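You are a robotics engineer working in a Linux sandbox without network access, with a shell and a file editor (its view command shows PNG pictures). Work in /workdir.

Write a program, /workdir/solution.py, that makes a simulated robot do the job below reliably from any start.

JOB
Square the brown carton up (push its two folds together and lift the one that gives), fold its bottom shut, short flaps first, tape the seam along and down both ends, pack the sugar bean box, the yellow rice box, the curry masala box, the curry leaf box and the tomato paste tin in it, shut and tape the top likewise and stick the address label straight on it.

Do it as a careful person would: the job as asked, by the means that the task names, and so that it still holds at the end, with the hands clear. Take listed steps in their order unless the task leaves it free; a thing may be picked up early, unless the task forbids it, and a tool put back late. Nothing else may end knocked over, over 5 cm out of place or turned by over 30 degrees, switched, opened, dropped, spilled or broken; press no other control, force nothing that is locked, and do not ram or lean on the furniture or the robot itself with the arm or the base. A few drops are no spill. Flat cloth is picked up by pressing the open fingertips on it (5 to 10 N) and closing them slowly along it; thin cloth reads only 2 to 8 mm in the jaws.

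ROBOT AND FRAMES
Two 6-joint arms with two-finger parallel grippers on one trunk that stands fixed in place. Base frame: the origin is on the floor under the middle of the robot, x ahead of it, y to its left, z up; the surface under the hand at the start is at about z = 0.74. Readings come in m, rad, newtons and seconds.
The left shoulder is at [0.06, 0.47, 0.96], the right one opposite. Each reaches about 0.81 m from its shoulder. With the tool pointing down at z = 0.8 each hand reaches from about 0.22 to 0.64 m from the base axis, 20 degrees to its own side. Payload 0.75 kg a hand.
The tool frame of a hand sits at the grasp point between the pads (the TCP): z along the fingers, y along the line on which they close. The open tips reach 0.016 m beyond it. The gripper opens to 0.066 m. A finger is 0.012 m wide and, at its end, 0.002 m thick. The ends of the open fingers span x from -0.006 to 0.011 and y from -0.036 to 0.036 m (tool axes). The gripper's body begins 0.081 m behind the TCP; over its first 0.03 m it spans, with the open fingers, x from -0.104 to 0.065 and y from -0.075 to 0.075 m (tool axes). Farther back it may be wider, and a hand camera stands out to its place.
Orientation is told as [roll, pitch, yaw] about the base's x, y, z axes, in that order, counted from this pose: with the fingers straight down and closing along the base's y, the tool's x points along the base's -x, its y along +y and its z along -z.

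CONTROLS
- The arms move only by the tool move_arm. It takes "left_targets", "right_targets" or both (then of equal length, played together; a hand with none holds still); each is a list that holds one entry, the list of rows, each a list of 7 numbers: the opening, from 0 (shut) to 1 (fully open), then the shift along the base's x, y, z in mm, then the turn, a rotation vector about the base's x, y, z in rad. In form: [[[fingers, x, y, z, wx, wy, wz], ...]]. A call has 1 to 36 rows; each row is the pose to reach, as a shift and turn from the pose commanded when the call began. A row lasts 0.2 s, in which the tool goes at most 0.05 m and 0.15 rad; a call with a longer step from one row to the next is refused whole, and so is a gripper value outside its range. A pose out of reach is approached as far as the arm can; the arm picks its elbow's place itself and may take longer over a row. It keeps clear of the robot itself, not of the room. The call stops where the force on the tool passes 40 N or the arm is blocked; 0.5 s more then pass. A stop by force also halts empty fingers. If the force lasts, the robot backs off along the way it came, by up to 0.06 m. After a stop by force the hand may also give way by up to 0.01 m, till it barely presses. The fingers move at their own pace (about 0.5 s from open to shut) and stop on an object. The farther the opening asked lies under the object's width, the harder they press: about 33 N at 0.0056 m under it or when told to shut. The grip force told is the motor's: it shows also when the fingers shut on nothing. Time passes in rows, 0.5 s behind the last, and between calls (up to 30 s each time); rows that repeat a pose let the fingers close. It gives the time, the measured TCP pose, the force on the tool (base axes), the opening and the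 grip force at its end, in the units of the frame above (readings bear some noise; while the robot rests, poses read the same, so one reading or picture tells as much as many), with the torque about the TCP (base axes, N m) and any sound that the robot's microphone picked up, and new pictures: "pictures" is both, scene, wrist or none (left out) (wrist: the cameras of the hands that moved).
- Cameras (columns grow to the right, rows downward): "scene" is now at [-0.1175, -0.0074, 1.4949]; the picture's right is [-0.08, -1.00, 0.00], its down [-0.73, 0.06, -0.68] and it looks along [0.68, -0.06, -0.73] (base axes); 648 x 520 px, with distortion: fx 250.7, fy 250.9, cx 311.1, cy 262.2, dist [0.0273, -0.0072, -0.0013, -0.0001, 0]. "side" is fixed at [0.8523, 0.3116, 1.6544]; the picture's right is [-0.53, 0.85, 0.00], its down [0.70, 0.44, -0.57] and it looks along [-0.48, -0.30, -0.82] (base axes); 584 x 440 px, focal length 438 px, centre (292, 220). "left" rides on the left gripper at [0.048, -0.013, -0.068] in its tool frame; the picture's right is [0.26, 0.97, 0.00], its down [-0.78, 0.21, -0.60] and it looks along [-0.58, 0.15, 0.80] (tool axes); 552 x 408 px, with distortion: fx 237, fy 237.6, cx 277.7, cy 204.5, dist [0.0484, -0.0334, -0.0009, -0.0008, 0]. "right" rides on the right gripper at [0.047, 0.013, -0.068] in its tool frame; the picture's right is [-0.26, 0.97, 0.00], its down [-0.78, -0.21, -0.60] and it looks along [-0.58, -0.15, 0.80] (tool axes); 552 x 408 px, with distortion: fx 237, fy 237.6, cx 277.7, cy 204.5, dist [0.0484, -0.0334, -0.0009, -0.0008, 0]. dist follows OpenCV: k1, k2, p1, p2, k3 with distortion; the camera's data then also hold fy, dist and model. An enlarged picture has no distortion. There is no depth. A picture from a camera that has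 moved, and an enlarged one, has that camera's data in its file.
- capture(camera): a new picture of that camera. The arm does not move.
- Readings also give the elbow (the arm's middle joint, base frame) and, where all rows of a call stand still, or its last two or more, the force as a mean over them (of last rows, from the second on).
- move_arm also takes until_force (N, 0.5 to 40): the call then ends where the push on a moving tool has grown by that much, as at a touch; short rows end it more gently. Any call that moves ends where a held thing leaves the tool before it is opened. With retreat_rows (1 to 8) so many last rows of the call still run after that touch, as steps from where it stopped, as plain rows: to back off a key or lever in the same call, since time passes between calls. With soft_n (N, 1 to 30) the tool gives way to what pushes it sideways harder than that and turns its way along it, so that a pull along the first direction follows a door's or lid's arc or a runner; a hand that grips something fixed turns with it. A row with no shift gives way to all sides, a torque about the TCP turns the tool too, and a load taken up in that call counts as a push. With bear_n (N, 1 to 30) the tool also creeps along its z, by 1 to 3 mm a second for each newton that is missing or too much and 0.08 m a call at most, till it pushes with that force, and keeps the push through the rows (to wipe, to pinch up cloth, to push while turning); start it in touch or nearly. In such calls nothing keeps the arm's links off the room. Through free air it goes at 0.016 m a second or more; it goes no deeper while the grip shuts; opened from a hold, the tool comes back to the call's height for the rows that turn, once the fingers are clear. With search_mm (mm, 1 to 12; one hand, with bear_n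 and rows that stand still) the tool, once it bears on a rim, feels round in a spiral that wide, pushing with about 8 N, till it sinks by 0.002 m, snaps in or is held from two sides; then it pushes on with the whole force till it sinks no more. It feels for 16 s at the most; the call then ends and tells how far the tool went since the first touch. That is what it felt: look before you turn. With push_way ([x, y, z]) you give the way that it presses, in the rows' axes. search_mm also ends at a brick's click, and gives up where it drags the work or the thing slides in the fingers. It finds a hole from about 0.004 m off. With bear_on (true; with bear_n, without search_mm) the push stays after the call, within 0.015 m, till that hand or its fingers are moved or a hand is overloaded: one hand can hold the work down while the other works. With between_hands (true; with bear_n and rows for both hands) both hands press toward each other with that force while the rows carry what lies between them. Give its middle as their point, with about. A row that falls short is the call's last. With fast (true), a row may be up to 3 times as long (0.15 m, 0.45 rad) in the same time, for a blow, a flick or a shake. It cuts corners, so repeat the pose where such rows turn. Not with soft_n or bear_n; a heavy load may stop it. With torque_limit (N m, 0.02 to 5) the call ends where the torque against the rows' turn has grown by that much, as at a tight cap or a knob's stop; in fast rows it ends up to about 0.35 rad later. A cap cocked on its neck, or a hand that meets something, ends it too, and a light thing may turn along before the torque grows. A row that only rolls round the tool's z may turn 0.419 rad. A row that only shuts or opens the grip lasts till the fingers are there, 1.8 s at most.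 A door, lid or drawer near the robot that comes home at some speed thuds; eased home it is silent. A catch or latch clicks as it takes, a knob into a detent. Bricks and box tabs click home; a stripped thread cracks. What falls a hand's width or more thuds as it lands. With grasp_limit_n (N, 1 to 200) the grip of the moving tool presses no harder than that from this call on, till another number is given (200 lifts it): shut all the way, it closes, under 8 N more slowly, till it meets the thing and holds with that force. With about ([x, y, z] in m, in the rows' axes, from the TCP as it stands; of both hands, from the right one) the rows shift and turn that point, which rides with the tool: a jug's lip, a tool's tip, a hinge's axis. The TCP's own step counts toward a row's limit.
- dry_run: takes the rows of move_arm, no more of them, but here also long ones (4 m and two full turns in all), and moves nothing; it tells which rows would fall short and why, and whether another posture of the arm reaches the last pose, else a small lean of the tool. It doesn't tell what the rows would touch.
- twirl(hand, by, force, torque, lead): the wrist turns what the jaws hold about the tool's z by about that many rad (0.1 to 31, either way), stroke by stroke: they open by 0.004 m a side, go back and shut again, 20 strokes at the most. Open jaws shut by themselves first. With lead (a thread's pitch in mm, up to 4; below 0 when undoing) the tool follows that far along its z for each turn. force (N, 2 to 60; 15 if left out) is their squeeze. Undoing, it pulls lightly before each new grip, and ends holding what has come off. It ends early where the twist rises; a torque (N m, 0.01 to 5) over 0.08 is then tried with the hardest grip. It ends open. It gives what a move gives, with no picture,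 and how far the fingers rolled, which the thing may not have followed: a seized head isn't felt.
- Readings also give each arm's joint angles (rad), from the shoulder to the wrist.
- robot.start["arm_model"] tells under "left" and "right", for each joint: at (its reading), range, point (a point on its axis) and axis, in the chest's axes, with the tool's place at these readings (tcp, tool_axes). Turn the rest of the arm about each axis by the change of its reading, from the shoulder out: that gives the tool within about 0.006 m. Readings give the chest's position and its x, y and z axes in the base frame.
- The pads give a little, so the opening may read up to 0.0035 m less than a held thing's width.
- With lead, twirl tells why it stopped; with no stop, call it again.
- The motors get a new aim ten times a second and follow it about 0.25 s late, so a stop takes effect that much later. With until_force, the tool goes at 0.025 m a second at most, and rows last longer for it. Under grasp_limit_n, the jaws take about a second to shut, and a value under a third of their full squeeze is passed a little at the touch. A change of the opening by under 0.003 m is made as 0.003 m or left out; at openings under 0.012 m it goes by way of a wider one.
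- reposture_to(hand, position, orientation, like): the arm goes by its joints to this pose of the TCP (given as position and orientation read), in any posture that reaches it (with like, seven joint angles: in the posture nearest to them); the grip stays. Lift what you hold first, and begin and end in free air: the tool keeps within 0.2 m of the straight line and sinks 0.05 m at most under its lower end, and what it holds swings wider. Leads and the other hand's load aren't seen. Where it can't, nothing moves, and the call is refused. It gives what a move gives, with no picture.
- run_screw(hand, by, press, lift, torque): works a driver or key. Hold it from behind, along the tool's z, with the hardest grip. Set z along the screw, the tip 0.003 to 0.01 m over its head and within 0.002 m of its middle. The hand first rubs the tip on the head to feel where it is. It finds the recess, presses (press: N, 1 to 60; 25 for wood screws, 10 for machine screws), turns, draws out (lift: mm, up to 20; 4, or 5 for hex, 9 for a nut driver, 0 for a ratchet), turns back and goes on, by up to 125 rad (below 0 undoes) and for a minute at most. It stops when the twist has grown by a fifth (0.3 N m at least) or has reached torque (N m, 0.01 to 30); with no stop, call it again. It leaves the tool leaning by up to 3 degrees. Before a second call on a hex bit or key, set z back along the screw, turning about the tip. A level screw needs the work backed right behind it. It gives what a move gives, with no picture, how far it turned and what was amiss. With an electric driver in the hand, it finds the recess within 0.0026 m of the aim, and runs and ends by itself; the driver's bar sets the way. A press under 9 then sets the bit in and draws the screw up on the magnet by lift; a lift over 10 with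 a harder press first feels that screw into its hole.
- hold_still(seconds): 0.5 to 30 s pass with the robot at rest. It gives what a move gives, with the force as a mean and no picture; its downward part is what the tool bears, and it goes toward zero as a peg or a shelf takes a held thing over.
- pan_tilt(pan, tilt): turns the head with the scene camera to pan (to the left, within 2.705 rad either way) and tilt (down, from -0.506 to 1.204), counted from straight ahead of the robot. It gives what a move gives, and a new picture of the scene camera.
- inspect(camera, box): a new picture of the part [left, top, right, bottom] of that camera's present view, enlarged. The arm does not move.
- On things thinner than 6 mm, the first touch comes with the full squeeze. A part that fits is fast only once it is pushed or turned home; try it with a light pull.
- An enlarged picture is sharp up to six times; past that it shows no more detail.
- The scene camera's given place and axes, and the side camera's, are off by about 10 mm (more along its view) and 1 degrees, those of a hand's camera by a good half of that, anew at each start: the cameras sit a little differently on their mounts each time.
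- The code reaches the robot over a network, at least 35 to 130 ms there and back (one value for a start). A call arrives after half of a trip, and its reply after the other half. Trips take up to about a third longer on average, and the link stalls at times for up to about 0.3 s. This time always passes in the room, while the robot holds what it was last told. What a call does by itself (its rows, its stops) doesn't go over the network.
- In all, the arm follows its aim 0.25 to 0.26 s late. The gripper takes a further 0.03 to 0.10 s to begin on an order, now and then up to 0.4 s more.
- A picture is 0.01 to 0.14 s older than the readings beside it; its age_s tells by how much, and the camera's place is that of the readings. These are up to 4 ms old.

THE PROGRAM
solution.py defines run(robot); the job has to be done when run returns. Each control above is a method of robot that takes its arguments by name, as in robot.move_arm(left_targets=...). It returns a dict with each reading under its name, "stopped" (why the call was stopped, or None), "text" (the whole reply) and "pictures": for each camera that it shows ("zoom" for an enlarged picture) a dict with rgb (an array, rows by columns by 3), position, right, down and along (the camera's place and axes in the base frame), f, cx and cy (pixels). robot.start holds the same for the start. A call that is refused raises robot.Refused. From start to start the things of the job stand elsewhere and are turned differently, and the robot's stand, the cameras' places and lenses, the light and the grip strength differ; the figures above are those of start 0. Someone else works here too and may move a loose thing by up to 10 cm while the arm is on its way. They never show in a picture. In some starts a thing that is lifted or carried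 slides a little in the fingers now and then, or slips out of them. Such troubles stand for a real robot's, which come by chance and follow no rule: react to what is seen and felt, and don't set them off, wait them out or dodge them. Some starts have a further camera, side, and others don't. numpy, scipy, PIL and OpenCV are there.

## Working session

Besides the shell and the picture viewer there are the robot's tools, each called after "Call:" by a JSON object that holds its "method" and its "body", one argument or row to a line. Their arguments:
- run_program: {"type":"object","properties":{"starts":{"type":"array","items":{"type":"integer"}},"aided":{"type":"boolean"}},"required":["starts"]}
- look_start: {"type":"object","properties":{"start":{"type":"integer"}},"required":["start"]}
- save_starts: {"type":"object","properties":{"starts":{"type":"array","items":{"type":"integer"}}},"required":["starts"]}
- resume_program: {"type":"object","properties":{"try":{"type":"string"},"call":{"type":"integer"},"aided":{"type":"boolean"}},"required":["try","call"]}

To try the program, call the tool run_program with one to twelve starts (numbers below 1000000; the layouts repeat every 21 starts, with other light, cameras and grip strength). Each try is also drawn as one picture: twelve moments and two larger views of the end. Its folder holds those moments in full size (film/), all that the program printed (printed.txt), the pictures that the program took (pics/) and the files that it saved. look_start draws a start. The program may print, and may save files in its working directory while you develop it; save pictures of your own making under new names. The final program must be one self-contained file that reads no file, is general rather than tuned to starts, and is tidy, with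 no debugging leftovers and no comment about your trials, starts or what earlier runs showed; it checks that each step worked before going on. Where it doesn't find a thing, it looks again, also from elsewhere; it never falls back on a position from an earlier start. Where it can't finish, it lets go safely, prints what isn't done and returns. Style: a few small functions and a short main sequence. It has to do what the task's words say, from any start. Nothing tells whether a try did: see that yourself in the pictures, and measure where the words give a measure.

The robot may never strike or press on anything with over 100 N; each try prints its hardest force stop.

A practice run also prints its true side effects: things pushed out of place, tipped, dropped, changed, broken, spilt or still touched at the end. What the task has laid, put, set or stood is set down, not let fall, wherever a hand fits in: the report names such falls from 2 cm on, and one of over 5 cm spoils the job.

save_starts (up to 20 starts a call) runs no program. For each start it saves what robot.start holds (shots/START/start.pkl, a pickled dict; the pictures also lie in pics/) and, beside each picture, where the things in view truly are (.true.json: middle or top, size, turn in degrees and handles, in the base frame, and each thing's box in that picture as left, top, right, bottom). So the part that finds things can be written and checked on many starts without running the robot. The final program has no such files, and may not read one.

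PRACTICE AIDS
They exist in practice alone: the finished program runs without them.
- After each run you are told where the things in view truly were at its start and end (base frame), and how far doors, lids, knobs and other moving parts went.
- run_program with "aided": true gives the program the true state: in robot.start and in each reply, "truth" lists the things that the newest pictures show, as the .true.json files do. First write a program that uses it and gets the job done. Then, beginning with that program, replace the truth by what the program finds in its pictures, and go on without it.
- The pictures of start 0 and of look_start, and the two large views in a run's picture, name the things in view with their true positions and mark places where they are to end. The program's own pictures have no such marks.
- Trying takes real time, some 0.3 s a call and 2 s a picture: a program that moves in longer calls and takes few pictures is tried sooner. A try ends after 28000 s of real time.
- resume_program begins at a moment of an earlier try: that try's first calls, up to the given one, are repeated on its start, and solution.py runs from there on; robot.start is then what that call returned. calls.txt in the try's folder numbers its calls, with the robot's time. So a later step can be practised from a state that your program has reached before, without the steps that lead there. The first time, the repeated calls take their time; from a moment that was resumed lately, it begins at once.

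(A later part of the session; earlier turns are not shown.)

```bash
cd /workdir; cat src/d_erect.py
```

```text
# ---------------------------------------------------------------- squaring up

TWIST = 70
WORKING_YAW = np.radians(90 + TWIST)


def nail(arm, at, u, lean=16):
    """The pose that sets the edge of the shut fingertips against a fold of the lying carton."""
    n = np.cross(Z, u)
    return by_tip(at, facing(rot(n, arm.side * lean) @ -Z, n, arm.side * u), 0.011)


def nail_of(p, R):
    return p + R @ vec(0.011, 0, TIP)


def at_fold(arm, pose, out, up, lean=16):
    """The nail pose so far beyond one fold of the flat carton, and above the table."""
    return nail(arm, on_table([vec(arm.side * (0.205 + out), -0.02, up)], pose)[0], heading(pose[2]), lean)


def plan_squaring(rig, bench, pose):
    """Where to slide the flat carton so that both hands have room at its folds, and which goods are then in the way."""
    hands = [at_fold(arm, vec(0, 0, 0), *place) for arm, *place in (
        (rig.right, 0.012, 0), (rig.left, 0.012, 0), (rig.left, -0.017, 0.012, 25), (rig.left, -0.045, 0.027, 33))]
    hands = np.concatenate([p - TABLE * Z + hand_points(0) @ R.T for p, R in hands])
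    hands, sheet = hands[hands[:, 2] < 0.09], lattice((-0.205, 0.205), (-0.137, 0.137), (0.005, 0.005), step=0.025)
    limit = max(on_table([sheet], pose)[0][:, 0].max(), 0.53)
    fixed = np.array([*on_table(FEEDER, bench.label), *on_table(GUN, bench.gun.pose)])
    in_working_place = {thing for thing, at in bench.goods.items() if clearance(filling(thing, at), WORKING_PLACE) < 0}

    def judge(goal):
        way = [on_table([sheet], pose + t * (goal - pose))[0] for t in (0.3, 0.6, 1) if (goal != pose).any()]
        points = np.concatenate(on_table([hands], goal) + way)
        goods = {thing for thing, at in bench.goods.items() if clearance(points, solid(thing.size, at)[None]) < 0.004}
        ahead = 0.205 * np.cos(goal[2])
        cost = (sum(1 + thing.round for thing in goods - in_working_place) + 4 * moved(pose, goal, 0.2) + 0.2 * bool(way)
                - 300 * min(clearance(points, fixed), 0.01) + 100 * max(points[:, 0].max() - limit, 0) * bool(way)
                + 100 * max(0.35 - goal[0] - ahead, 0) + 50 * max(0.31 - goal[0] + ahead, 0))
        return cost, goal, goods | in_working_place

    shifts = itertools.product(np.arange(-2, 5) * 0.02, np.arange(-2, 7) * 0.02, np.radians(range(-15, 16, 5)))
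    return min((judge(pose + shift) for shift in shifts), key=lambda plan: plan[0])[1:]


def touch_down(job, pose, *place):
    """Set both hands down on or beside the flat carton; slanting towards the shoulder keeps the joints' friction low."""
    rig = job.rig
    ends = {arm: at_fold(arm, pose, *place) for arm in rig.arms}
    ways = {arm: [(p + rise * Z + 0.008 * arm.outward(p), R) for rise in (0.07, 0.011)] for arm, (p, R) in ends.items()}
    for arm in rig.arms:
        rig.reach(arm, ways[arm] + [ends[arm]], 0, height=0.95)
    if not still_flat(job.eyes, pose):
        raise Failed('the carton has been moved')
    rig.move({arm: way[1:] for arm, way in ways.items()}, speed=0.06)
    rig.move({arm: [end] for arm, end in ends.items()}, speed=0.02)
    rig.show('down')  #D
    if any(arm.lag(-Z) > 0.0065 for arm in rig.arms):
        raise Failed('the fingers did not get down to the carton')


def slide_flat(job, pose, goal):
    """Press lightly on the flat carton and slide it along the table; only upright fingers touch it with their rubber."""
    rig = job.rig
    touch_down(job, pose, -0.07, 0.013, 3)
    rig.move({arm: [at_fold(arm, at, -0.07, 0.008 + arm.lag(-Z), 3) for at in (pose, goal)] for arm in rig.arms}, speed=0.04)
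    rig.show('slid')  #D
    rig.move({arm: [(arm.p + 0.05 * Z,)] for arm in rig.arms}, speed=0.06)
    rig.park()


def make_room(job):
    """Move the goods that are in the way, and bring the flat carton to where it can be squared."""
    rig, bench = job.rig, job.bench
    bench.look()
    pose = locate_flat(job.eyes)[0]
    goal, goods = plan_squaring(rig, bench, pose)
    log('room', pose, goal - pose, [thing.name for thing in goods])  #D
    needed = [solid((0.41, 0.27, 0.1), pose), solid((0.52, 0.28, 0.1), goal), *WORKING_PLACE]
    for thing in filter(goods.__contains__, GOODS):
        rig.retry(lambda: bench.set_aside(thing, flat(pose), needed), tries=4)
    if moved(pose, goal, 0.2) > 0.005:
        slide_flat(job, pose, goal)
    job.carton = locate_flat(job.eyes, goal)[0]
    log('slid', job.carton - goal); rig.ang()  #D
    if moved(job.carton, goal, 0.2) > 0.025:
        raise Failed('the flat carton did not get to its place')


def push_folds(rig, u, push, height):
    """Press the folds together, each just where its two layers meet: the left hand stands and the right one pushes.

    The hands move one way only, since their joints' friction spoils small steps to and fro."""
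    left, right = rig.arms
    stop, level = left.p - 0.002 * u, right.p[2] + height
    rig.move({right: [(right.p + (height + 0.011) * Z + 0.002 * u,), (right.p + (height + 0.004) * Z,)]}, speed=0.03)
    for _ in range(16):
        log(round(left.lag(u), 4), round(right.lag(-u), 4), np.round([(left.p - stop) @ u, left.p[2] - stop[2], right.p[2] - level], 4), left.force, right.force)  #D
        missing, above = push - right.lag(-u), max(right.p[2] - level, 0) * (right.lag(-u) < 0.004)
        if missing < 0.001:
            return
        step = 0.0005 if above > 0.0015 else min(missing + 0.001, 0.006)
        rig.move({left: [(left.aim_p + max((stop - left.p) @ u, 0) * u,)], right: [(right.aim_p - step * u - above * Z,)]}, speed=0.03)
        if left.p[2] > stop[2] + 0.004 or right.p[2] > level + 0.006:
            break
    ease_off(rig, u)
    raise Failed('the fingers slid over the folds')


def ease_off(rig, u):
    rig.move({arm: [(arm.p + 0.006 * arm.side * u + 0.002 * Z,)] for arm in rig.arms}, speed=0.05)


def raise_fold(rig, u):
    """Lift the right fold and bend the walls past square, so that they spring back to it."""
    left, right = rig.arms
    stop, fold = nail_of(left.aim_p, left.aim_R), nail_of(right.p, right.R)
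    back, push, span = left.lag(u), right.lag(-u), norm(left.p - right.p)

    def slope(degrees):
        return u * np.cos(np.radians(degrees)) + Z * np.sin(np.radians(degrees))

    def pushing(d):
        slide = np.interp(d, (25, 85), (0, 0.05)) * u
        ease = np.interp(d, (15, 40), (0, 1)) * ((0.003 - back) * u + 0.001 * Z) + np.interp(d, (25, 85), (0, 0.032)) * slope(d)
        press = np.interp(d, (15, 40, 70, 85, 135), (push, 0.005, 0.006, 0.009, 0.008))
        corner = WIDTH * (slope(d) - slope(2)) - press * slope(np.interp(d, (0, 60, 85, 135), (0, 30, 75, 120)))
        return {left: nail(left, stop + slide + ease, u, np.interp(d, (15, 85), (16, 33))), right: nail(right, fold + slide + corner, u)}

    def bend(arms, angles, speed=0.06):
        rig.move({arm: [pushing(d)[arm] for d in angles] for arm in arms}, speed=speed, spin=0.4)

    bend(rig.arms, (6, 10, 15, 22, 28), speed=0.02)
    rig.show(f'28: {span - norm(left.p - right.p):.4f}'); rig.snap(); rig.ang()  #D
    if not 0.004 < span - norm(left.p - right.p) < 0.02:
        bend(rig.arms, (20, 12, 4))
        ease_off(rig, u)
        raise Failed('the carton did not open')
    bend(rig.arms, np.linspace(35, 87, 8))
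    rig.show('87'); rig.snap(); rig.ang()  #D
    rig.shift(left, 0.08 * Z - 0.09 * u)
    rig.park(left)
    bend([right], np.linspace(94, 135, 6))
    rig.show('135', right); rig.snap(); rig.ang()  #D
    rig.call('hold_still', seconds=12)
    bend([right], np.linspace(128, 100, 4))
    rig.shift(right, 0.06 * Z + 0.03 * u, speed=0.08)
    rig.park(right)


def square_up(job):
    pushes = iter(((0.018, 0.0083), (0.02, 0.0095), (0.02, 0.007), (0.021, 0.0083), (0.022, 0.0105)))

    def attempt():
        make_room(job)
        touch_down(job, job.carton, 0.01, 0.001)
        push_folds(job.rig, heading(job.carton[2]), *next(pushes))
        raise_fold(job.rig, heading(job.carton[2]))

    job.rig.retry(attempt, tries=5)
    job.see(tube, near=job.carton - 0.04 * heading(job.carton[2]))


def let_go(rig, arm):
    """Open the fingers and draw them up off a flap."""
    rig.go(arm, grip=0.5, hold=2)
    rig.go(arm, arm.aim_p + 0.06 * Z, tool(-Z, arm.aim_R[:, 1]), speed=0.08)
    rig.park(arm)


def plan_standing(rig, pose):
    """Both hands' ways from the short bottom flaps of the lying carton till it stands, and the left hand's way on from there."""
    centre, yaw = vec(*pose[:2], TABLE), pose[2]
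    u, n = heading(yaw), heading(yaw + np.pi / 2)

    def carried(arm, share, clear, twist=0):
        Q = rot(Z, (-90 - np.degrees(yaw)) * share + twist) @ rot(u, -90 * share)
        middle = centre + (stand - centre) * share + (SPOT - stand) * twist / TWIST
        up = clear + 0.136 * np.sin(share * np.pi / 2) + 0.0885 * np.cos(share * np.pi / 2)
        return middle + up * Z + Q @ (arm.side * u * (LENGTH + CARD) / 2 - 0.114 * n + min(0.035, pitch / 700) * Z), Q @ R

    steps = [(0, 0)] + [(share, 0.055 - 0.04 * share) for share in np.linspace(0, 1, 7)] + [(1, 0)]
    for x, pitch in itertools.product(np.arange(0.385, 0.26, -0.015), (33, 26, 20, 14)):
        stand, R = vec(x, -0.025, TABLE), facing(rot(u, -pitch) @ n, u)
        ways = {arm: [(carried(arm, 0, 0)[0] - 0.05 * R[:, 2], R)] + [carried(arm, *step) for step in steps] for arm in rig.arms}
        twist = [carried(rig.left, 1, 0, degrees) for degrees in np.linspace(0, TWIST, 10)]
        if (min(rig.left.posture(ways[rig.left] + twist)[1], rig.right.posture(ways[rig.right])[1]) > 0.1
                and all(clearance(way[k][0] + HAND @ R.T, STAND[None]) > 0.006 for way in ways.values() for k in (0, 1))):
            log('pitch', pitch, round(x, 3))  #D
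            return ways, twist
    raise Failed('the lying carton is out of reach')


def stand_up(job):
    """Pinch the short bottom flaps of the lying carton, stand it on its top flaps and turn it to the working place."""
    rig, (left, right) = job.rig, job.rig.arms
    job.see(tube)
    ways, twist = plan_standing(rig, job.carton)
    rig.reach(left, ways[left] + twist, 0.6)
    rig.reach(right, ways[right], 0.6)
    rig.pinch({arm: way[1:2] for arm, way in ways.items()}, CARD)
    rig.move({arm: way[2:] for arm, way in ways.items()}, speed=0.1, spin=0.5)
    rig.show('stood'); rig.snap(None); rig.ang()  #D
    let_go(rig, right)
    rig.move({left: twist}, speed=0.1, spin=0.5)
    rig.snap(None); rig.ang()  #D
    let_go(rig, left)
    job.carton = vec(*SPOT[:2], WORKING_YAW)


# ---------------------------------------------------------------- folding

RIMS = {upturned: 0.186, closing: 0.1025}


class Flap:
    """A flap of the standing carton: a point of its hinge, the outward way, and the tool's axes for each of its angles."""

    def __init__(self, hinge, out, axes, rest=0):
        self.hinge, self.out, self.axes, self.rest = hinge, out, axes, rest

    def pose(self, degrees, off=0.005):
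        c, s, r = *heading(np.radians(degrees))[:2], np.interp(degrees, (55, 100), (0.07, 0.045))
        return by_tip(self.hinge + r * (c * Z - s * self.out) + off * (c * self.out + s * Z), self.axes(degrees), 0)

    def arc(self, first, last, count):
        return [self.pose(degrees) for degrees in np.linspace(first, last, count)]


def fold(rig, flaps, angle, seconds=0):
    """Fold flaps in, each with the shut fingers of one hand, and hold them."""
    ways = {arm: [flap.pose(flap.rest, 0.03)] + flap.arc(flap.rest, angle, 12) for arm, flap in flaps.items()}
    for arm, way in ways.items():
        rig.reach(arm, way, 0, height=flaps[arm].hinge[2] + 0.13)
    rig.move(ways, speed=0.08)
    rig.snap(); rig.ang('held'); rig.show('', *flaps)  #D
    if seconds:
        rig.call('hold_still', seconds=seconds)


def release(rig, flaps, angle):
    rig.move({arm: flap.arc(angle, 30, 6) + [(flap.pose(0)[0] + 0.04 * Z,)] for arm, flap in flaps.items()}, speed=0.1)


def far_flap(box, across=0.0):
    def axes(angle):
        lean = np.interp(angle, (0, 45, 90), (0.2, 0.33, 0.25)) * box.m - np.interp(angle, (0, 15, 45), (0.35, 0.3, 0)) * box.w
        return facing(-Z - lean, box.w, -box.m)

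    return Flap(box.at(-LENGTH / 2, across, -0.004), -box.m, axes)


def long_flap(box, arm, along=0.0, rest=0):
    out = -arm.side * box.w
    return Flap(box.at(along) + WIDTH / 2 * out, out, lambda _: facing(-Z - 0.8 * out, box.m, out), rest)


def fold_short(job):
    """Bend both short bottom flaps far in, so that they spring back to level."""
    rig = job.rig
    job.see(upturned, (0, 0), (70, 0))
    box = Box(job.carton, RIMS[upturned])
    near = Flap(box.at(LENGTH / 2, 0, -0.004), box.m,
                lambda angle: facing(-Z - np.interp(angle, (60, 130), (0.5, 0.1)) * box.m, box.w, box.m))
    flaps = {rig.left: near, rig.right: far_flap(box)}
    fold(rig, flaps, 162, 8)
    release(rig, flaps, 162)
    rig.park()
    if job.see(upturned, (95, 0), (45, 0))[0] < 75:
        raise Failed('the short flaps sprang back')


def hold_shut(rig, box):
    """Press both long flaps down near the near end, with one open finger of the left hand on each."""
    p, R = by_tip(box.at(0.08), facing(-Z - 0.3 * box.m, box.w, box.m), 0)
    rig.reach(rig.left, [(p + 0.08 * Z, R), (p, R)], 1.0, height=p[2] + 0.09)
    rig.go(rig.left, p - 0.014 * Z, speed=0.05)
    rig.show('hold', rig.left)  #D
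    if not 0.008 < rig.left.lag(-Z) < 0.024:
        raise Failed('the long flaps did not come to lie flat')


def fold_long(job, shape):
    """Crease both long flaps down over the short ones, and hold them shut."""
    rig = job.rig
    job.see(shape, (95, 0), (95, 55))
    flaps = {arm: long_flap(Box(job.carton, RIMS[shape]), arm) for arm in rig.arms}
    fold(rig, flaps, 93, 8)
    release(rig, flaps, 93)
    rig.park()
    if job.see(shape, (95, 55), (95, 15))[1] < 35:
        raise Failed('the long flaps sprang back')
    hold_shut(rig, Box(job.carton, RIMS[shape]))


def fold_top(job):
    """Shut the packed carton. The goods leave only the far flap room to be bent far in, so one hand always holds."""
    rig, (left, right) = job.rig, job.rig.arms
    splay = job.see(opened, (-35, -35))[::-1]
    box = Box(job.carton, RIMS[closing])
    far = far_flap(box, 0.015)
    near = Flap(box.at(LENGTH / 2, 0.028, -0.004), box.m,
                lambda angle: facing(-Z - np.interp(angle, (40, 90), (0.5, 0.2)) * box.m - 0.18 * box.w, box.m, -box.w))
    flaps = {arm: long_flap(box, arm, -0.02, rest) for arm, rest in zip(rig.arms, splay)}
    fold(rig, {left: near, right: far}, 95)
    rig.shift(left, -0.024 * Z, speed=0.04)
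    rig.move({right: far.arc(105, 162, 6)}, speed=0.08)
    rig.snap(); rig.ang('far'); rig.show()  #D
    rig.call('hold_still', seconds=8)
    release(rig, {right: far}, 162)
    fold(rig, {right: flaps[right]}, 93)
    rig.shift(right, -0.014 * Z, speed=0.04)
    rig.snap(); rig.ang('right'); rig.show()  #D
    rig.shift(left, 0.12 * Z, speed=0.1)
    fold(rig, {left: flaps[left]}, 96, 8)
    release(rig, {left: flaps[left]}, 96)
    hold_shut(rig, box)
    rig.snap(); rig.ang('shut')  #D
    rig.shift(right, 0.08 * Z - 0.06 * box.w, speed=0.1)
    rig.park(right)
```

```bash
cd /workdir; cat src/b_vision.py
```

```text
# ---------------------------------------------------------------- pictures

class View:
    """An undistorted picture and the pose of its camera."""

    def __init__(self, picture):
        self.f, self.centre = picture['f'], vec(picture['cx'], picture['cy'])
        self.position = vec(*picture['position'])
        self.axes = np.column_stack([picture['right'], picture['down'], picture['along']])
        self.rgb = np.float32(picture['rgb'])
        self.size = vec(*self.rgb.shape[1::-1])
        if 'dist' in picture:
            cx, cy = self.centre - 0.5
            lens, ideal = (vec([self.f, 0, cx], [0, fy, cy], [0, 0, 1]) for fy in (picture.get('fy', self.f), self.f))
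            self.rgb = cv2.undistort(self.rgb, lens, vec(*picture['dist']), None, ideal)

    def balance(self, white):
        """Hue, saturation and brightness, with the given colour as grey of brightness 1, and where the robot shows."""
        smooth = cv2.GaussianBlur(self.rgb, (0, 0), 0.8) / np.float32(white)
        self.hue, self.saturation, self.value = cv2.split(cv2.cvtColor(smooth, cv2.COLOR_RGB2HSV))
        on_stand = self.on_level(np.indices(self.value.shape[::-1]).T, STAND[-1, 2])[..., 0] < STAND[-1, 0] + 0.02
        self.robot = (self.saturation < 0.25) & (self.value < np.where(on_stand, 0.75, 0.47))
        return self

    def placed(self, position, axes):
        view = copy.copy(self)
        view.position, view.axes = position, axes
        return view

    def project(self, points):
        d = (points - self.position) @ self.axes
        return self.centre + self.f * d[..., :2] / np.maximum(d[..., 2:], 0.01)

    def on_level(self, pixels, z):
        xy = (np.asarray(pixels, float) - self.centre) / self.f
        ray = xy @ self.axes[:, :2].T + self.axes[:, 2]
        return self.position + ray * (z - self.position[2]) / np.minimum(ray[..., 2:], -0.01)

    def scale(self, point):
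        """Pixels to the metre at a point."""
        return self.f / max((point - self.position) @ self.axes[:, 2], 0.03)

    def shows(self, pixels, border=3):
        return ((pixels > border) & (pixels < self.size - border)).all(-1)

    def colour(self, hue, within, saturation, most=1.0, value=0.2):
        return ((np.abs(wrap(self.hue - hue, 360)) < within) & (self.saturation > saturation)
                & (self.saturation <= most) & (self.value > value))


def sample(image, pixels):
    grid = np.float32(pixels).reshape(-1, pixels.shape[-2], 2) - np.float32(0.5)
    values = cv2.remap(np.float32(image), grid[..., 0], grid[..., 1], cv2.INTER_LINEAR)
    return values.reshape(pixels.shape[:-1] + image.shape[2:])


def table_grid(step):
    x, y = np.meshgrid(np.arange(0.1, 0.76, step), np.arange(-0.7, 0.7, step), indexing='ij')
    return np.stack([x, y, np.full_like(x, TABLE)], -1)


def table_colour(views):
    grid = table_grid(0.01)[20:52, 20:125].reshape(-1, 3)
    c = np.concatenate([sample(v.rgb, v.project(grid))[v.shows(v.project(grid))] for v in views]) + 1
    grey = c[np.ptp(c, axis=1) < 0.3 * c.max(1)]
    return np.median(grey[grey.max(1) >= np.percentile(grey.max(1), 30)], 0)


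def morph(mask, operation, pixels):
    size = 2 * max(int(round(pixels / 2)), 1) + 1
    return cv2.morphologyEx(np.uint8(mask), operation, cv2.getStructuringElement(cv2.MORPH_ELLIPSE, (size, size)))


def blobs(mask):
    """Outlines of the mask's patches, the largest first."""
    found = cv2.findContours(np.uint8(mask), cv2.RETR_EXTERNAL, cv2.CHAIN_APPROX_NONE)[0]
    return sorted(found, key=cv2.contourArea, reverse=True)


def hull(pixels):
    return cv2.convexHull(np.float32(pixels).clip(-9999, 9999))[:, 0]


def painted(view, parts):
    mask = np.zeros(view.rgb.shape[:2], np.uint8)
    for part in parts:
        cv2.fillConvexPoly(mask, np.int32(16 * hull(view.project(part)) - 8), 1, shift=4)
    return mask


def outline(view, parts):
    """Points on the outline of a shape made of convex parts, as weights of its corners, and their outward normals."""
    pixels = view.project(np.concatenate(parts))
    edges, first = [], 0
    for part in parts:
        ring = first + cv2.convexHull(np.float32(pixels[first:first + len(part)]), returnPoints=False).ravel()
        edges += zip(ring, np.roll(ring, -1))
        first += len(part)
    step = np.clip(np.ptp(pixels, axis=0).max() / 50, 1.5, 7)
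    weights, normals = [], []
    for i, j in edges:
        d = pixels[j] - pixels[i]
        count = min(int(round(norm(d) / step)), 200)
        for t in (np.arange(count) + 0.5) / max(count, 1):
            weights.append(np.bincount([i, j], [1 - t, t], len(pixels)))
            normals.append(unit([d[1], -d[0]]))
    weights, normals = np.reshape(weights, (-1, len(pixels))), np.reshape(normals, (-1, 2))
    at = view.project(weights @ np.concatenate(parts))
    free = view.shows(at) & (sample(painted(view, parts), at + 3 * normals) < 0.1)
    return weights[free], normals[free]


def match(view, mask, parts, reach):
    """For points of the shape's outline, the nearest edge of the mask; also how many points are not hidden."""
    weights, normals = outline(view, parts)
    if len(weights) == 0:
        return weights, normals, normals, 0
    corners = np.concatenate(parts)
    at = view.project(weights @ corners)
    span = max(int(reach * view.scale(corners.mean(0))), 3)
    steps = np.arange(-span, span + 1.0)
    line = at[:, None] + steps[:, None] * normals[:, None]
    inside = sample(mask, line) > 0.5
    hidden = (sample(morph(view.robot, cv2.MORPH_DILATE, 6), line) > 0) | ~view.shows(line)
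    cost = np.where(inside[:, :-1] & ~inside[:, 1:] & ~hidden[:, 1:], np.abs(steps[:-1] + 0.5), np.inf)
    i = np.flatnonzero(np.isfinite(cost.min(1)))
    if len(i) == 0:
        return weights[i], normals[i], normals[i], np.sum(~hidden[:, span])
    edge = line[i, cost.argmin(1)[i]]
    near = np.arange(-2.5, 4)
    change = (np.diff(sample(view.rgb, edge[:, None] + near[:, None] * normals[i, None]), axis=1) ** 2).sum(2) + 1
    edge = edge + normals[i] * (change @ (near[:-1] + 0.5) / change.sum(1))[:, None]
    return weights[i], normals[i], edge, np.sum(~hidden[:, span])


def fit(views, masks, shape, guess, spread, reaches=(0.03, 0.015, 0.008, 0.004), place=None):
    """Numbers for which the shape's outline lies on the edges of the masks, and the share of it that does.

    With place, the numbers also set the cameras' poses."""
    x = guess = vec(*guess)
    seen = place or (lambda _: views)

    def misses(x):
        corners = np.concatenate(shape(x))
        return np.concatenate([((v.project(weights @ corners) - edge) * normals).sum(1) / s
                               for v, s, (weights, normals, edge, _) in zip(seen(x), scales, matches)])

    for reach in reaches:
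        scales = [v.scale(np.concatenate(shape(x)).mean(0)) for v in seen(x)]
        matches = [match(v, mask, shape(x), reach) for v, mask in zip(seen(x), masks)]
        for _ in range(4):
            miss = misses(x)
            slope = np.column_stack([(misses(x + 1e-3 * d) - miss) / 1e-3 for d in np.diag(spread)])
            weight = 1 / (1 + (miss / (reach / 4)) ** 2) / (reach / 2) ** 2
            x = x - spread * np.linalg.solve(slope.T * weight @ slope + np.eye(len(x)),
                                             slope.T * weight @ miss + (x - guess) / spread)
    return x, np.sum(np.abs(misses(x)) < reaches[-1] / 2) / max(sum(m[3] for m in matches), 30)


def agreement(view, mask, parts):
    """How much more of the mask lies just inside the shape's outline than just outside it."""
    model, scale, seen = painted(view, parts), view.scale(np.concatenate(parts).mean(0)), ~view.robot
    cv2.drawContours(model, blobs(model), -1, 1, cv2.FILLED)
    inside, outside = ((morph(model, way, 0.04 * scale) != morph(model, way, 0.008 * scale)) & seen
                       for way in (cv2.MORPH_ERODE, cv2.MORPH_DILATE))
    return mask[inside].sum() / (inside.sum() + 1) - mask[outside].sum() / (outside.sum() + 1)


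# ---------------------------------------------------------------- shapes

def block(xs, ys, zs):
    return vec(*[(x, y, z) for x in xs for y in ys for z in zs])


def drum(x, y, radius, zs):
    return vec(*[vec(x, y, z) + radius * heading(a) for a in np.arange(24) * np.pi / 12 for z in zs])


def lattice(*spans, step=0.013):
    return block(*[np.linspace(a, b, int((b - a) / step) + 2) for a, b in spans])


def on_table(parts, pose):
    """The parts of a shape at a pose (x, y, yaw) on the table."""
    return [part @ about_z(pose[2]).T + vec(pose[0], pose[1], TABLE) for part in parts]


def solid(size, pose, floor=0.0):
    return on_table([block((-size[0] / 2, size[0] / 2), (-size[1] / 2, size[1] / 2), (floor, floor + size[2]))], pose)[0]


def card_mask(view):
    return morph(view.colour(33, 11, 0.24, 0.58, 0.3), cv2.MORPH_CLOSE, view.f / 45)


STAND = block((-0.3, 0.17), (-0.7, 0.7), (0.6, 0.83))
LENGTH, WIDTH, WALL, FLAP, CARD = 0.24, 0.17, 0.10, 0.085, 0.0035
LYING, STANDING, ON_END = np.column_stack([X, Z, -Y]), np.eye(3), np.column_stack([Z, Y, -X])
OPEN, SHUT = np.zeros(4), np.full(4, np.pi / 2)


def carton(pose, stance, walls=np.pi / 2, upper=OPEN, lower=OPEN):
    """The carton's twelve panels; the flaps' angles go round from the end that its yaw points to."""
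    a, b = LENGTH / 2 * X, WIDTH / 2 * heading(walls)
    corners = [a - b, a + b, b - a, -a - b, a - b]
    parts = []
    for k, (p, q) in enumerate(zip(corners, corners[1:])):
        along, half = unit(q - p), norm(q - p) / 2
        out = vec(along[1], -along[0], 0)
        parts.append((p + q) / 2 + block((-half, half), (0, CARD), (-WALL / 2, WALL / 2)) @ [along, out, Z])
        for up, angle in ((Z, upper[k]), (-Z, lower[k])):
            c, s = np.cos(angle), np.sin(angle)
            flap = block((0.003 - half, half - 0.003), (0, CARD), (0, FLAP)) @ [along, c * out + s * up, c * up - s * out]
            parts.append((p + q) / 2 + up * (0.0512 if k % 2 else 0.048) + flap)
    parts = np.array(parts) @ stance.T
    return on_table(parts - parts[..., 2].min() * Z, pose)


def flat(x):
    return carton(x, LYING, np.radians(2))


def tube(x):
    return carton(x, LYING)


def upturned(x):
    """Standing on its top flaps; x[3] is the angle of the short bottom flaps, x[4] that of the long ones."""
    return carton(x, STANDING, upper=x[[3, 4, 3, 4]])


def on_end(x):
    return carton(x, ON_END, upper=SHUT)


def opened(x):
    """Upright and open; x[3] and x[4] are the angles of the long top flaps."""
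    return carton(x, STANDING, upper=vec(0, x[3], 0, x[4]), lower=SHUT)


def closing(x):
    """Upright; x[3] is the angle of the short top flaps, x[4] that of the long ones."""
    return carton(x, STANDING, upper=x[[3, 4, 3, 4]], lower=SHUT)


def find_flat(view):
    """Pose of the flat carton: the best place for its rectangle on a plan of the table."""
    grid = table_grid(0.005)
    plan = sample(card_mask(view), view.project(grid))
    x, y = np.meshgrid(*[np.arange(-52, 53) * 0.005] * 2, indexing='ij')
    best = (0,)
    for yaw in np.radians(np.arange(-180, 0, 3)):
        c, s = heading(yaw)[:2]
        cover = cv2.filter2D(plan, -1, np.float32((np.abs(c * x + s * y) < 0.206) & (np.abs(c * y - s * x) < 0.136)),
                             borderType=cv2.BORDER_CONSTANT)
        best = max(best, (cover.max(), *grid.reshape(-1, 3)[cover.argmax(), :2], yaw))
    return vec(*best[1:])


class Thing:
    """A loose thing, known by its size and main colour."""

    def __init__(self, name, size, colour, bridge=0.026):
        self.name, self.size, self.colour, self.bridge = name, vec(*size), colour, bridge
        self.round = size[0] == size[1]

    def shape(self, pose, view, floor=0.0):
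        """The coloured part: a whole box, or the side of a tin that faces the camera."""
        length, width, height = self.size
        if not self.round:
            return [solid(self.size, pose, floor)]
        to = view.position[:2] - pose[:2]
        angles = np.linspace(-0.95, 0.95, 9) * np.arccos(min(width / 2 / norm(to), 0.9))
        return on_table([vec(*[0.49 * width * heading(a) + (floor + z) * Z for a in pair for z in (0.003, height - 0.003)])
                         for pair in zip(angles, angles[1:])], (*pose[:2], np.arctan2(to[1], to[0])))

    def mask(self, view, at):
        scale = view.scale(at)
        return morph(morph(view.colour(*self.colour), cv2.MORPH_CLOSE, self.bridge * scale), cv2.MORPH_OPEN, 0.002 * scale)

    def track(self, view, pose, floor=0.0):
        """Its pose (x, y, yaw) if it lies about where it is expected, else None."""
        mask, expected = self.mask(view, vec(*pose[:2], TABLE + floor)), painted(view, self.shape(pose, view, floor))
        if not self.round:
            patches = [cv2.fillConvexPoly(np.zeros_like(mask), np.int32(hull(blob)), 1) for blob in blobs(mask)[:12]]
            mask = max(patches, key=lambda patch: np.sum(patch & expected), default=mask)
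        pose, support = fit([view], [mask], lambda x: self.shape(x, view, floor), pose, vec(0.02, 0.02, 0.3), (0.012, 0.008, 0.005))
        self.dbg = support  #D
        return pose if support > 0.45 else None

    def has_top(self, view, pose):
        """Whether its top shows where it should: the bare lid of a tin, or a box's white stripe."""
        length, width, height = self.size
        pixels = view.project(on_table([lattice((-0.35 * length, 0.35 * length), (-0.35 * width, 0.35 * width),
                                                (height, height), step=0.004)], pose)[0])
        bare = (sample(view.saturation, pixels) < 0.3) & view.shows(pixels)
        return bare.mean() > 0.9 if self.round else np.mean(bare & (sample(view.value, pixels) > 1)) > 0.1

    def candidates(self, view, near, within, floor=0.0):
        """Poses of the patches of its colour that have its outline, the likeliest first."""
        near = vec(*near[:2], TABLE + floor + self.size[2] / 2)
        found = []
        for blob in blobs(self.mask(view, near))[:12]:
            ring = hull(blob + 0.5)
            middle = view.on_level((ring.min(0) + ring.max(0)) / 2, near[2])
            if not 0.1 < middle[0] < 0.76 or norm(middle - near) > within or not view.shows(ring, 1).all():
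                continue
            likeness = []
            for yaw in np.radians(np.arange(0, 10 if self.round else 180, 10)):
                model = hull(view.project(np.concatenate(self.shape(vec(*middle[:2], yaw), view, floor))))
                shift = (ring.min(0) + ring.max(0) - model.min(0) - model.max(0)) / 2
                common = cv2.intersectConvexConvex(ring, model + shift)[0]
                likeness.append((common / (cv2.contourArea(ring) + cv2.contourArea(model) - common),
                                 *view.on_level(view.project(middle) + shift, near[2])[:2], yaw))
            found.append(max(likeness))
        poses = (self.track(view, vec(*pose), floor) for score, *pose in sorted(found, reverse=True)
                 if score > (0.45 if self.round else 0.6))
        return (pose for pose in poses if pose is not None)

    def find(self, view, near):
        """Its pose on the table, or None."""
        return next((pose for pose in self.candidates(view, near, 0.35) if self.has_top(view, pose)), None)


RED, TAPE = (2, 11, 0.4), (28, 11, 0.58)
SUGAR = Thing('sugar bean box', (0.11, 0.056, 0.042), RED)
RICE = Thing('yellow rice box', (0.11, 0.056, 0.042), (220, 28, 0.2))
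MASALA = Thing('curry masala box', (0.085, 0.05, 0.03), (24, 11, 0.62))
LEAF = Thing('curry leaf box', (0.08, 0.046, 0.028), (110, 38, 0.22))
TIN = Thing('tomato paste tin', (0.054, 0.054, 0.038), RED, bridge=0.012)
GOODS = (SUGAR, RICE, MASALA, LEAF, TIN)
HANDLE = Thing('tape gun', (0.128, 0.019, 0.03), RED, bridge=0)
GUN_LEVEL = 0.029
GUN_RED = [block((-0.064, 0.064), (-0.0093, 0.0093), (-0.0147, 0.0147)), drum(0.124, 0.027, 0.0372, (0.024,))]
LABEL = Thing('address label', (0.114, 0.076, 0.001), (0, 181, -1, 0.25, 1.3), bridge=0.012)
FEEDER_TOP = 0.0745


def track_gun(view, pose):
    """Pose of the lying tape gun near a guess, and the share of its red parts' outline that is found."""
    parts = [part + GUN_LEVEL * Z for part in GUN_RED]
    return fit([view], [view.colour(*RED)], lambda x: on_table(parts, x), pose, vec(0.02, 0.02, 0.2), (0.02, 0.01, 0.005, 0.004))


def find_gun(view, near):
    """Pose of the lying tape gun and the side that is up (1: the red hub of its roll, -1: its plate), or None."""
    def share(pose, side, radius, colour):
        pixels = view.project(on_table([drum(0.124, 0.027 * side, radius, (0.053,))], pose)[0])
        return sample(view.colour(*colour), pixels).mean()

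    for handle in HANDLE.candidates(view, near, 0.35, GUN_LEVEL - 0.015):
        poses = [vec(*handle[:2], wrap(handle[2] + about)) for about in (0, np.pi)]
        for pose, support in (track_gun(view, pose) for pose in poses):
            if support > 0.5 and share(pose, 1, 0.028, RED) > 0.7:
                return pose, 1
        for pose in poses:
            if share(pose, -1, 0.046, TAPE) > 0.25 and 0.1 < share(pose, -1, 0.03, RED) < 0.6:
                return pose, -1
    return None


def find_label(view, near):
    """Pose of the label on its feeder, heading away from its free end, or None."""
    pose = next(LABEL.candidates(view, near, 0.3, FEEDER_TOP), None)
    return None if pose is None else vec(*pose[:2], wrap(pose[2], np.pi))
```

```bash
cd /workdir; cat src/c_eyes.py src/i_main.py src/z_dbg.py; cat sum.sh b.sh
```

```text
# ---------------------------------------------------------------- looking

SPOT = vec(0.388, -0.052, TABLE)
PLACES = [vec(x, y, TABLE) for y in (0.36, 0.12, -0.36, -0.12) for x in (0.33, 0.56)]


class Eyes:
    """The cameras, with their true places as far as they are known."""

    def __init__(self, rig):
        self.rig = rig
        self.whole = View(rig.robot.start['pictures']['scene'])
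        self.white = {'scene': table_colour([self.whole])}
        self.fix = {name: np.zeros(6) for name in ('scene', 'left', 'right')}
        self.mount = {}
        for arm in rig.arms:
            view = View(rig.robot.start['pictures'][arm.name])
            self.mount[arm.name] = (arm.read_R.T @ (view.position - arm.read_p), arm.read_R.T @ view.axes)

    def on_head(self, view, fix):
        return view.placed(view.position + fix[:3], turn(fix[3:]) @ view.axes)

    def on_hand(self, view, name, p, R, fix):
        position, axes = self.mount[name]
        return view.placed(p + R @ (position + fix[:3]), R @ turn(fix[3:]) @ axes)

    def scene(self, at=SPOT, half=0.3):
        """The scene camera's view, enlarged to so many metres either side of a point."""
        whole = self.on_head(self.whole, self.fix['scene'])
        middle, reach = whole.project(at), half * whole.scale(at) * whole.size / whole.size[0]
        box = np.r_[np.maximum(middle - reach, 0), np.minimum(middle + reach, whole.size)]
        view = View(self.rig.call('inspect', camera='scene', box=[int(b) for b in box])['pictures']['zoom'])
        return self.on_head(view, self.fix['scene']).balance(self.white['scene'])

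    def hand(self, arm):
        view = View(self.rig.call('capture', camera=arm.name)['pictures'][arm.name])
        view = self.on_hand(view, arm.name, arm.p, arm.R, self.fix[arm.name])
        return view.balance(self.white[arm.name]) if arm.name in self.white else view

    def aimed(self, arm, target, along, distance, up):
        """The tool pose at which the hand's camera looks at a point."""
        position, axes = self.mount[arm.name]
        R = tool(along, -up) @ axes.T
        return target - distance * unit(along) - R @ position, R

    def glance(self, arm, at, along, distance):
        """A place as a hand sees it."""
        self.rig.sweep(arm, joints_for(arm.side, *self.aimed(arm, at, along, distance, arm.outward(at))))
        view = self.hand(arm)
        self.rig.park(arm)
        return view

    def from_above(self, at):
        """A place as the nearer free hand sees it, beyond its fingers."""
        arm = min(self.rig.arms, key=lambda arm: (not self.rig.parked(arm), arm.side * (at[1] + 0.05)))
        out = arm.outward(at)
        lean = np.interp((at - arm.shoulder) @ out, (0.2, 0.5), (-0.35, 0.2))
        return self.glance(arm, at - 0.08 * out, lean * out - Z, 0.4)

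    def seek(self, name, find, half, *stages):
        """What find(view, place) gives first, looking at each stage's places from the head and then from a hand."""
        for places in stages:
            for look, at in itertools.product((lambda at: self.scene(at, half), self.from_above), places):
                found = find(look(at), at)
                if found is not None:
                    return found
        raise Failed(f'the {name} was not found')


def survey(rig, eyes, arm, middle, dice, count=12):
    """Pictures of the flat carton from varied postures of one arm, each with its joint readings."""
    postures = []
    for _ in range(20000):
        along = heading(dice.uniform(0, 2 * np.pi)) * dice.uniform(0, 1.3) - Z
        p, R = eyes.aimed(arm, middle + vec(*dice.uniform(-0.05, 0.05, 2), 0), along, dice.uniform(0.27, 0.38), dice.randn(3))
        q = joints_for(arm.side, p, R)
        if len(postures) >= count / 2:
            q = wrap(q * [1, 1, 1, 1, -1, 1] + [0, 0, 0, np.pi, 0, np.pi])
        if arm.margin(q) > 0.15 and all(0.15 < at[0] < 0.52 and at[1] * arm.side < 0.15 and at[2] > 0.95
                                        for at in (p, p - 0.2 * R[:, 2])):
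            postures.append(q)
        if len(postures) == count:
            break
    shots = []
    while postures:
        q = postures.pop(int(np.argmin([norm(q - arm.q) for q in postures])))
        try:
            rig.reposture(arm, q)
        except rig.robot.Refused:
            continue
        shots.append((eyes.hand(arm), arm, arm.q - arm.offset))
    rig.park(arm)
    white = eyes.white.setdefault(arm.name, table_colour([view for view, _, _ in shots]))
    return [(view.balance(white), arm, q) for view, arm, q in shots]


def locate_flat(eyes, guess=None):
    """The flat carton's pose, and the view that shows it."""
    guess = find_flat(eyes.scene(half=0.5)) if guess is None else guess
    view = eyes.scene(vec(*guess[:2], TABLE), 0.3)
    return fit([view], [card_mask(view)], flat, guess, vec(0.03, 0.03, 0.1), (0.05, 0.03, 0.015, 0.008, 0.004))[0], view


def still_flat(eyes, pose):
    """Whether the flat carton still lies at a pose."""
    seen, view = locate_flat(eyes, pose)
    log('still flat', round(moved(pose, seen, 0.2), 4), round(agreement(view, card_mask(view), flat(seen)), 2))  #D
    return moved(pose, seen, 0.2) < 0.005 and agreement(view, card_mask(view), flat(seen)) > 0.6


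def moved(before, after, reach):
    """How far a thing that reaches so far from its middle has moved between two poses."""
    return norm(vec(*(after - before)[:2], reach * wrap(after[2] - before[2])))


def calibrate(rig, eyes):
    """Find the joints' and cameras' true zero from views of the flat carton."""
    dice = np.random.RandomState(0)
    for _ in range(3):
        pose, scene = locate_flat(eyes)
        shots = [shot for arm in rig.arms for shot in survey(rig, eyes, arm, vec(*pose[:2], TABLE), dice)]
        if not still_flat(eyes, pose):
            continue

        def place(x):
            fix = dict(zip(rig.arms, x[9:].reshape(2, 12)))
            return [eyes.on_head(scene, x[3:9])] + [
                eyes.on_hand(view, arm.name, *chain(arm.side, q + fix[arm][:6])[:2], fix[arm][6:]) for view, arm, q in shots]

        views = [scene] + [view for view, _, _ in shots]
        spread = np.r_[0.03, 0.03, 0.1, [0.012] * 3, [0.02] * 3, ([0.04] * 6 + [0.005] * 3 + [0.008] * 3) * 2]
        x, support = fit(views, [card_mask(v) for v in views], flat, np.r_[pose, np.zeros(30)],
                         spread, (0.08, 0.05, 0.03, 0.015, 0.008, 0.004, 0.003), place)
        log('calibration', round(support, 2), len(shots), x[:3])  #D
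        if support > 0.5:
            eyes.fix['scene'] = x[3:9]
            for arm, fix in zip(rig.arms, x[9:].reshape(2, 12)):
                arm.rezero(fix[:6])
                eyes.fix[arm.name] = fix[6:]
            return rig.park()
    raise Failed('the flat carton was not seen well enough')


def fit_carton(view, shape, guesses):
    """The numbers of a shape of the carton that suit a view best, or None if it has another shape."""
    mask, best = card_mask(view), (0.66, None)
    for dyaw, dx, dy in itertools.product((0, 0.4, -0.4), (0, 0.07, -0.07), (0, 0.07, -0.07)):
        for guess in guesses:
            shift, spread = vec([dx, dy, dyaw, 0, 0], [0.03, 0.03, 0.15, 0.3, 0.3])[:, :len(guess)]
            x = fit([view], [mask], shape, guess + shift, spread, (0.06, 0.03, 0.015, 0.008, 0.004))[0]
            best = max(best, (agreement(view, mask, shape(x)), x), key=lambda b: b[0])
        if best[0] > 0.79:
            break
    dbg_fit(view, shape, x if best[1] is None else best[1], best[0], (dyaw, dx, dy))  #D
    return best[1]


class Box:
    """Where the standing carton is: the middle of its rim, and its axes towards the near end (m) and the left side (w)."""

    def __init__(self, pose, height):
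        self.pose, self.top = pose[:3], vec(*pose[:2], TABLE + height)
        self.m = heading(pose[2])
        self.w = np.cross(self.m, Z)

    def at(self, along, across=0.0, up=0.0):
        return self.top + along * self.m + across * self.w + up * Z


class Job:
    """The robot, and what it knows of the things of the job."""

    def __init__(self, robot):
        self.rig = Rig(robot)
        self.eyes = Eyes(self.rig)
        self.carton = self.bench = self.gun = None

    def see(self, shape, *angles, near=None):
        """Find the carton in a shape, trying each given set of its angles (degrees); gives the angles found."""
        near = self.carton[:3] if near is None else near
        guesses = [np.r_[near, np.radians(degrees)] for degrees in angles or [()]]
        self.carton = self.eyes.seek('carton in the expected shape', lambda view, _: fit_carton(view, shape, guesses), 0.3,
                                     [np.concatenate(shape(guesses[0])).mean(0)])
        self.rig.ang()  #D
        return np.degrees(self.carton[3:])


# ---------------------------------------------------------------- the job

def get_ready(job):
    job.rig.park()
    calibrate(job.rig, job.eyes)
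    job.gun = Gun(job.rig, job.eyes)
    job.bench = Bench(job.rig, job.eyes, job.gun)


STEPS = (('finding the carton', get_ready, 2),
         ('squaring the carton up', square_up, 1),
         ('standing it up', stand_up, 3),
         ('folding the short bottom flaps', fold_short, 3),
         ('shutting and taping the bottom', lambda job: tape_shut(job, upturned), 3),
         ('clearing the tape gun away', lambda job: job.gun.bring_home(), 3),
         ('tipping the carton on end', tip_on_end, 3),
         ('setting it upright', set_upright, 3),
         ('packing the goods', pack, 1),
         ('shutting the top', fold_top, 2),
         ('taping the top', lambda job: tape_shut(job, closing), 3),
         ('putting the tape gun back', lambda job: job.gun.bring_home(), 3),
         ('sticking the label on', stick_label, 1))


def run(robot):
    job = Job(robot)
    for done, (_, step, tries) in enumerate(STEPS):
        try:
            job.rig.retry(lambda: step(job), tries=tries)
        except Failed as trouble:
            with contextlib.suppress(Failed, robot.Refused):
                job.rig.withdraw()
            print(f'Stopped: {trouble}. Not done:', ', '.join(name for name, _, _ in STEPS[done:]))
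            return
    print('The carton is packed, taped and labelled.')


# ---- development helpers
import pickle, os, traceback, time
np.set_printoptions(precision=4, suppress=True, linewidth=200)
_log=open('log.txt','w',buffering=1); DBG={}; CUR=[None]
def log(*a): print(*a,file=_log)
Rig0=Rig
class Rig(Rig0):
    n=0; t=0
    def note(s,r):
        s.last=r; s.t=r.get('t',s.t); CUR[0]=s
        if r.get('stopped'): log(f'[{s.n}]  STOP',r['stopped'][:130])
        extra=[l for l in r['text'].split('\n') if not l.startswith(('left_','right_','t:','chest','head','left joints','right joints','stop')) and 'times; it' not in l and l and l!='taken' and not re.fullmatch(r'heard: rip(, rip)*',l)]
        if extra and s.n: log(f'[{s.n}]  text:',str(extra).replace('out of reach, approached as far as the arm can','')[:200])
        return Rig0.note(s,r)
    def call(s,name,**kw):
        s.n+=1
        try: return Rig0.call(s,name,**kw)
        except s.robot.Refused as e: s.n-=1; log(f'[{s.n}] REFUSED',name,str(e)[:150]); raise
    def trouble(s,e): log(f'[{s.n}] TROUBLE',str(e)[:110],*[f'{t.name}:{t.lineno}' for t in traceback.extract_tb(e.__traceback__)[1:] if t.name not in('<lambda>','retry','move','play','go')]); s.show(); s.call('capture',camera='scene'); s.ang()
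    def show(s,tag='',*hs):
        for h in hs or s.arms:
            log(f'[{s.n}] {tag} {h.name[0]} p{np.round(h.p,3)} dp{np.round((h.p-h.aim_p)*1000).astype(int)} dR{np.round(np.degrees(rotvec(h.R@h.aim_R.T)),1)} f{np.round(h.force).astype(int)} w{h.width} q{np.round(h.q,1)}')
    def snap(s,cam='scene'):
        if SNAP or cam is None: return s.call('capture',camera='scene')
    def ang(s,tag=''):
        sh=lambda n:''.join(w[0] if w!='back' else 'k' for w in n.split()[2:])
        if s.last.get('truth'): log(f'[{s.n}]',tag,' '.join(sorted(f"{sh(t['name'])}={t['now']:.0f}" for t in s.last.get('truth',[]) if 'now' in t)),*[(t['centre'],t['yaw'],t['tilt']) for t in s.last.get('truth',[]) if t['name']=='brown carton'])
    def truth(s,name): return next((t for t in s.last.get('truth') or [] if name in t['name']),None)
    def thing(s,name):
        t=s.truth(name)
        if t: log(f'[{s.n}]',name,[t.get(k) for k in ('centre','yaw','tilt')])
    def keep(s,view,tag,**kw):
        d={k:v for k,v in view.__dict__.items() if k not in('hue','saturation','value','robot')}; d['rgb']=np.uint8(d['rgb'].round())
        pickle.dump(dict(view=d,white=JOB[0].eyes.white,truth=s.last.get('truth'),**kw),open(f'v{s.n:03d}_{tag}.pkl','wb'))
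JOB=[None]; THINGS={t.name:t for t in (*GOODS,HANDLE,LABEL)}
def save(job,done):
    class P(pickle.Pickler):
        def persistent_id(s,o):
            if o is job.rig.robot: return ('robot',)
            if o is job.rig.last or isinstance(o,np.ndarray) and o.size>1e5: return ('none',)
            if isinstance(o,Thing): return ('thing',o.name)
            if isinstance(o,type) and globals().get(o.__name__) is o: return ('cls',o.__name__)
    with open(f'ck{job.rig.n}.pkl','wb') as f: P(f).dump((job,done))
    log('checkpoint',job.rig.n,STEPS[done][0],round(job.rig.t),f'cpu {time.process_time():.0f}')
def load(robot,ck):
    class U(pickle.Unpickler):
        def persistent_load(s,i): return robot if i[0]=='robot' else None if i[0]=='none' else THINGS[i[1]] if i[0]=='thing' else globals()[i[1]]
    job,done=U(open('/workdir/runs/'+ck+'.pkl','rb')).load(); job.rig.note(robot.start)
    for a in job.rig.arms: a.shoulder=SHOULDER*[1,a.side,1]; a.adrift=getattr(a,'adrift',False)
    return job,done
def draw(v,name,parts=None,mask=None):
    im=np.clip(v.rgb*1.2,0,255).astype(np.uint8)[...,::-1].copy()
    if mask is not None: cv2.drawContours(im,cv2.findContours(np.uint8(mask),cv2.RETR_LIST,cv2.CHAIN_APPROX_NONE)[0],-1,(0,255,0),1)
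    if parts is not None:
        for p in v.project(outline(v,parts)[0]@np.concatenate(parts)): cv2.circle(im,tuple(int(a) for a in p),1,(255,0,255),-1)
    cv2.imwrite(f'{name}{CUR[0].n:03d}.png',im)
def unfold(v,box,W=.0005):
    a=np.arange(-.09,.09,W); ims=[]
    for kind,r in (('top',np.arange(-.122,.122,W)),('near',np.arange(0,-.1,-W))):
        A,B=np.meshgrid(a,r)
        P=box.top-A[...,None]*box.w+(B[...,None]*box.m+.0025*Z if kind=='top' else (B[...,None]+.0025)*Z+.122*box.m)
        im=np.clip(sample(v.rgb,v.project(P))*1.5,0,255).astype(np.uint8)[...,::-1].copy()
        for k in range(0,len(r),int(round(.01/W))): im[k,:8]=255
        im[0]=(0,255,0); ims.append(im)
    return np.vstack(ims)
def dbg_fit(view,shape,x,score,start):
    draw(view,'fit',shape(x)); CUR[0].keep(view,'box',x=x,shape=shape.__name__); log('see',shape.__name__,x[:2].round(4),np.degrees(x[2:]).round(1),round(score,2),start if any(start) else '')
def dbg_gun(g,view,parts,held,x,support):
    draw(view,'gun',parts); a=g.arm; g.rig.keep(view,'gun',p=a.p,R=a.R,origin=g.origin,axes=g.axes); log('gun',(x[:3]*1000).round(1),np.degrees(x[3:]).round(1),round(support,2))
def dbg_roll(gun,box,pt):
    B=np.array([box.m,box.w,Z]); r=gun.arm
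    log(' ',gun.rig.n,pt,(B@(r.p+r.R@(gun.origin+gun.axes@ROLLER)-box.at(pt[0]-.122,0,pt[1]+.0025))*1000).round(),(B@r.force).round(),'r'*gun.rig.last['text'].count('rip'+'')if 0 else 'r'*' '.join(re.findall('heard.*',gun.rig.last['text'])).count('rip'))
def dbg_tape(job,shape):
    box=Box(job.carton,RIMS[shape]); v=job.eyes.scene(box.top,.2); job.rig.keep(v,'tape',x=job.carton,rim=RIMS[shape]); cv2.imwrite(f'tape{job.rig.n:03d}.png',unfold(v,box))
def dbg_wall(v,box,end):
    A,B=np.meshgrid(np.arange(-.09,.09,.001),np.arange(.02,-.11,-.001)); P=box.top-end*A[...,None]*box.w+np.minimum(B,0)[...,None]*Z+end*(.122-np.maximum(B,0))[...,None]*box.m
    im=sample(v.rgb,v.project(P)); im=np.clip(im*130/np.median(im[30:100]),0,255).astype(np.uint8)[...,::-1].copy(); im[20::10,:6]=255; im[20,::3]=(0,255,0); cv2.imwrite(f'wall{CUR[0].n:03d}{"nf"[end<0]}.png',im)
def dbg_held(rig,arm,thing,held=None):
    if held is not None: DBG['held']=held.mean(0)
    if SNAP and rig.robot.start.get('truth'):
        v=JOB[0].eyes.hand(arm); rig.keep(v,'held',name=thing.name,p=arm.p,R=arm.R,held=DBG['held']); t=rig.truth(thing.name)
        if t: log('   in hand',(((vec(*t['centre'])-arm.p)@arm.R-DBG['held'])*1000).round(),t['yaw'],t['tilt'],arm.width)
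def dbg_packed(job):
    rig=job.rig; rig.call('capture',camera='scene'); box=Box(job.carton,FLOOR)
    log(*[(t['name'][:12],((vec(*t['centre'])-box.top)@np.c_[box.m,box.w,Z]).round(3),t['yaw'],t['tilt']) for t in rig.last.get('truth') or [] if t['name'] in [g.name for g in GOODS]])
def dbg_label(job,box,pose):
    log('label at',None if pose is None else (((vec(*pose[:2],0)-box.top)@np.c_[box.m,box.w]).round(4),round(np.degrees(wrap(pose[2]-box.pose[2],np.pi)),1)),round(getattr(LABEL,'dbg',0),2)); job.rig.thing('label'); dbg_tape(job,closing)
def go(robot,ck=None,until=99):
    if isinstance(ck,dict): ck=min(ck,key=lambda k:abs(ck[k]-robot.start['t']))
    job,done=load(robot,ck) if ck else (Job(robot),-1); JOB[0]=job
    for k,(name,step,tries) in enumerate(STEPS):
        if done<k<=until:
            try: job.rig.retry(lambda:step(job),tries=tries)
            except Failed as e:
                log('FAILED',name,e); print('FAILED',name,e); return job
            save(job,k)
    log('DONE'); return job
#!/bin/bash
# sum.sh run : short summary of the logs
for d in $(ls -d /workdir/runs/$1_* | sort -V); do n=${d##*start}; echo "== $n (layout $((n%21)))"; grep -E "TROUBLE|FAILED|STOP|DONE|Traceback|Error|label at|REFUSED|thud${2:+|$2}" $d/log.txt $d/printed.txt -h | sed 's/(the readings are from after.*//; s/; the commanded pose is.*one//' | cut -c1-150 | head -${3:-12}; done
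#!/bin/bash
# b.sh [ck|None] [until] [snap]   dev build
cd /workdir; ck=${1:-None}; [[ $ck != None && $ck != {* ]] && ck="'$ck'"
(cat src/[a-z]_*.py; printf "SNAP=${3:-1}\ndef run(robot): go(robot,$ck,${2:-99})\n") > solution.py && python3 -m py_compile solution.py
```

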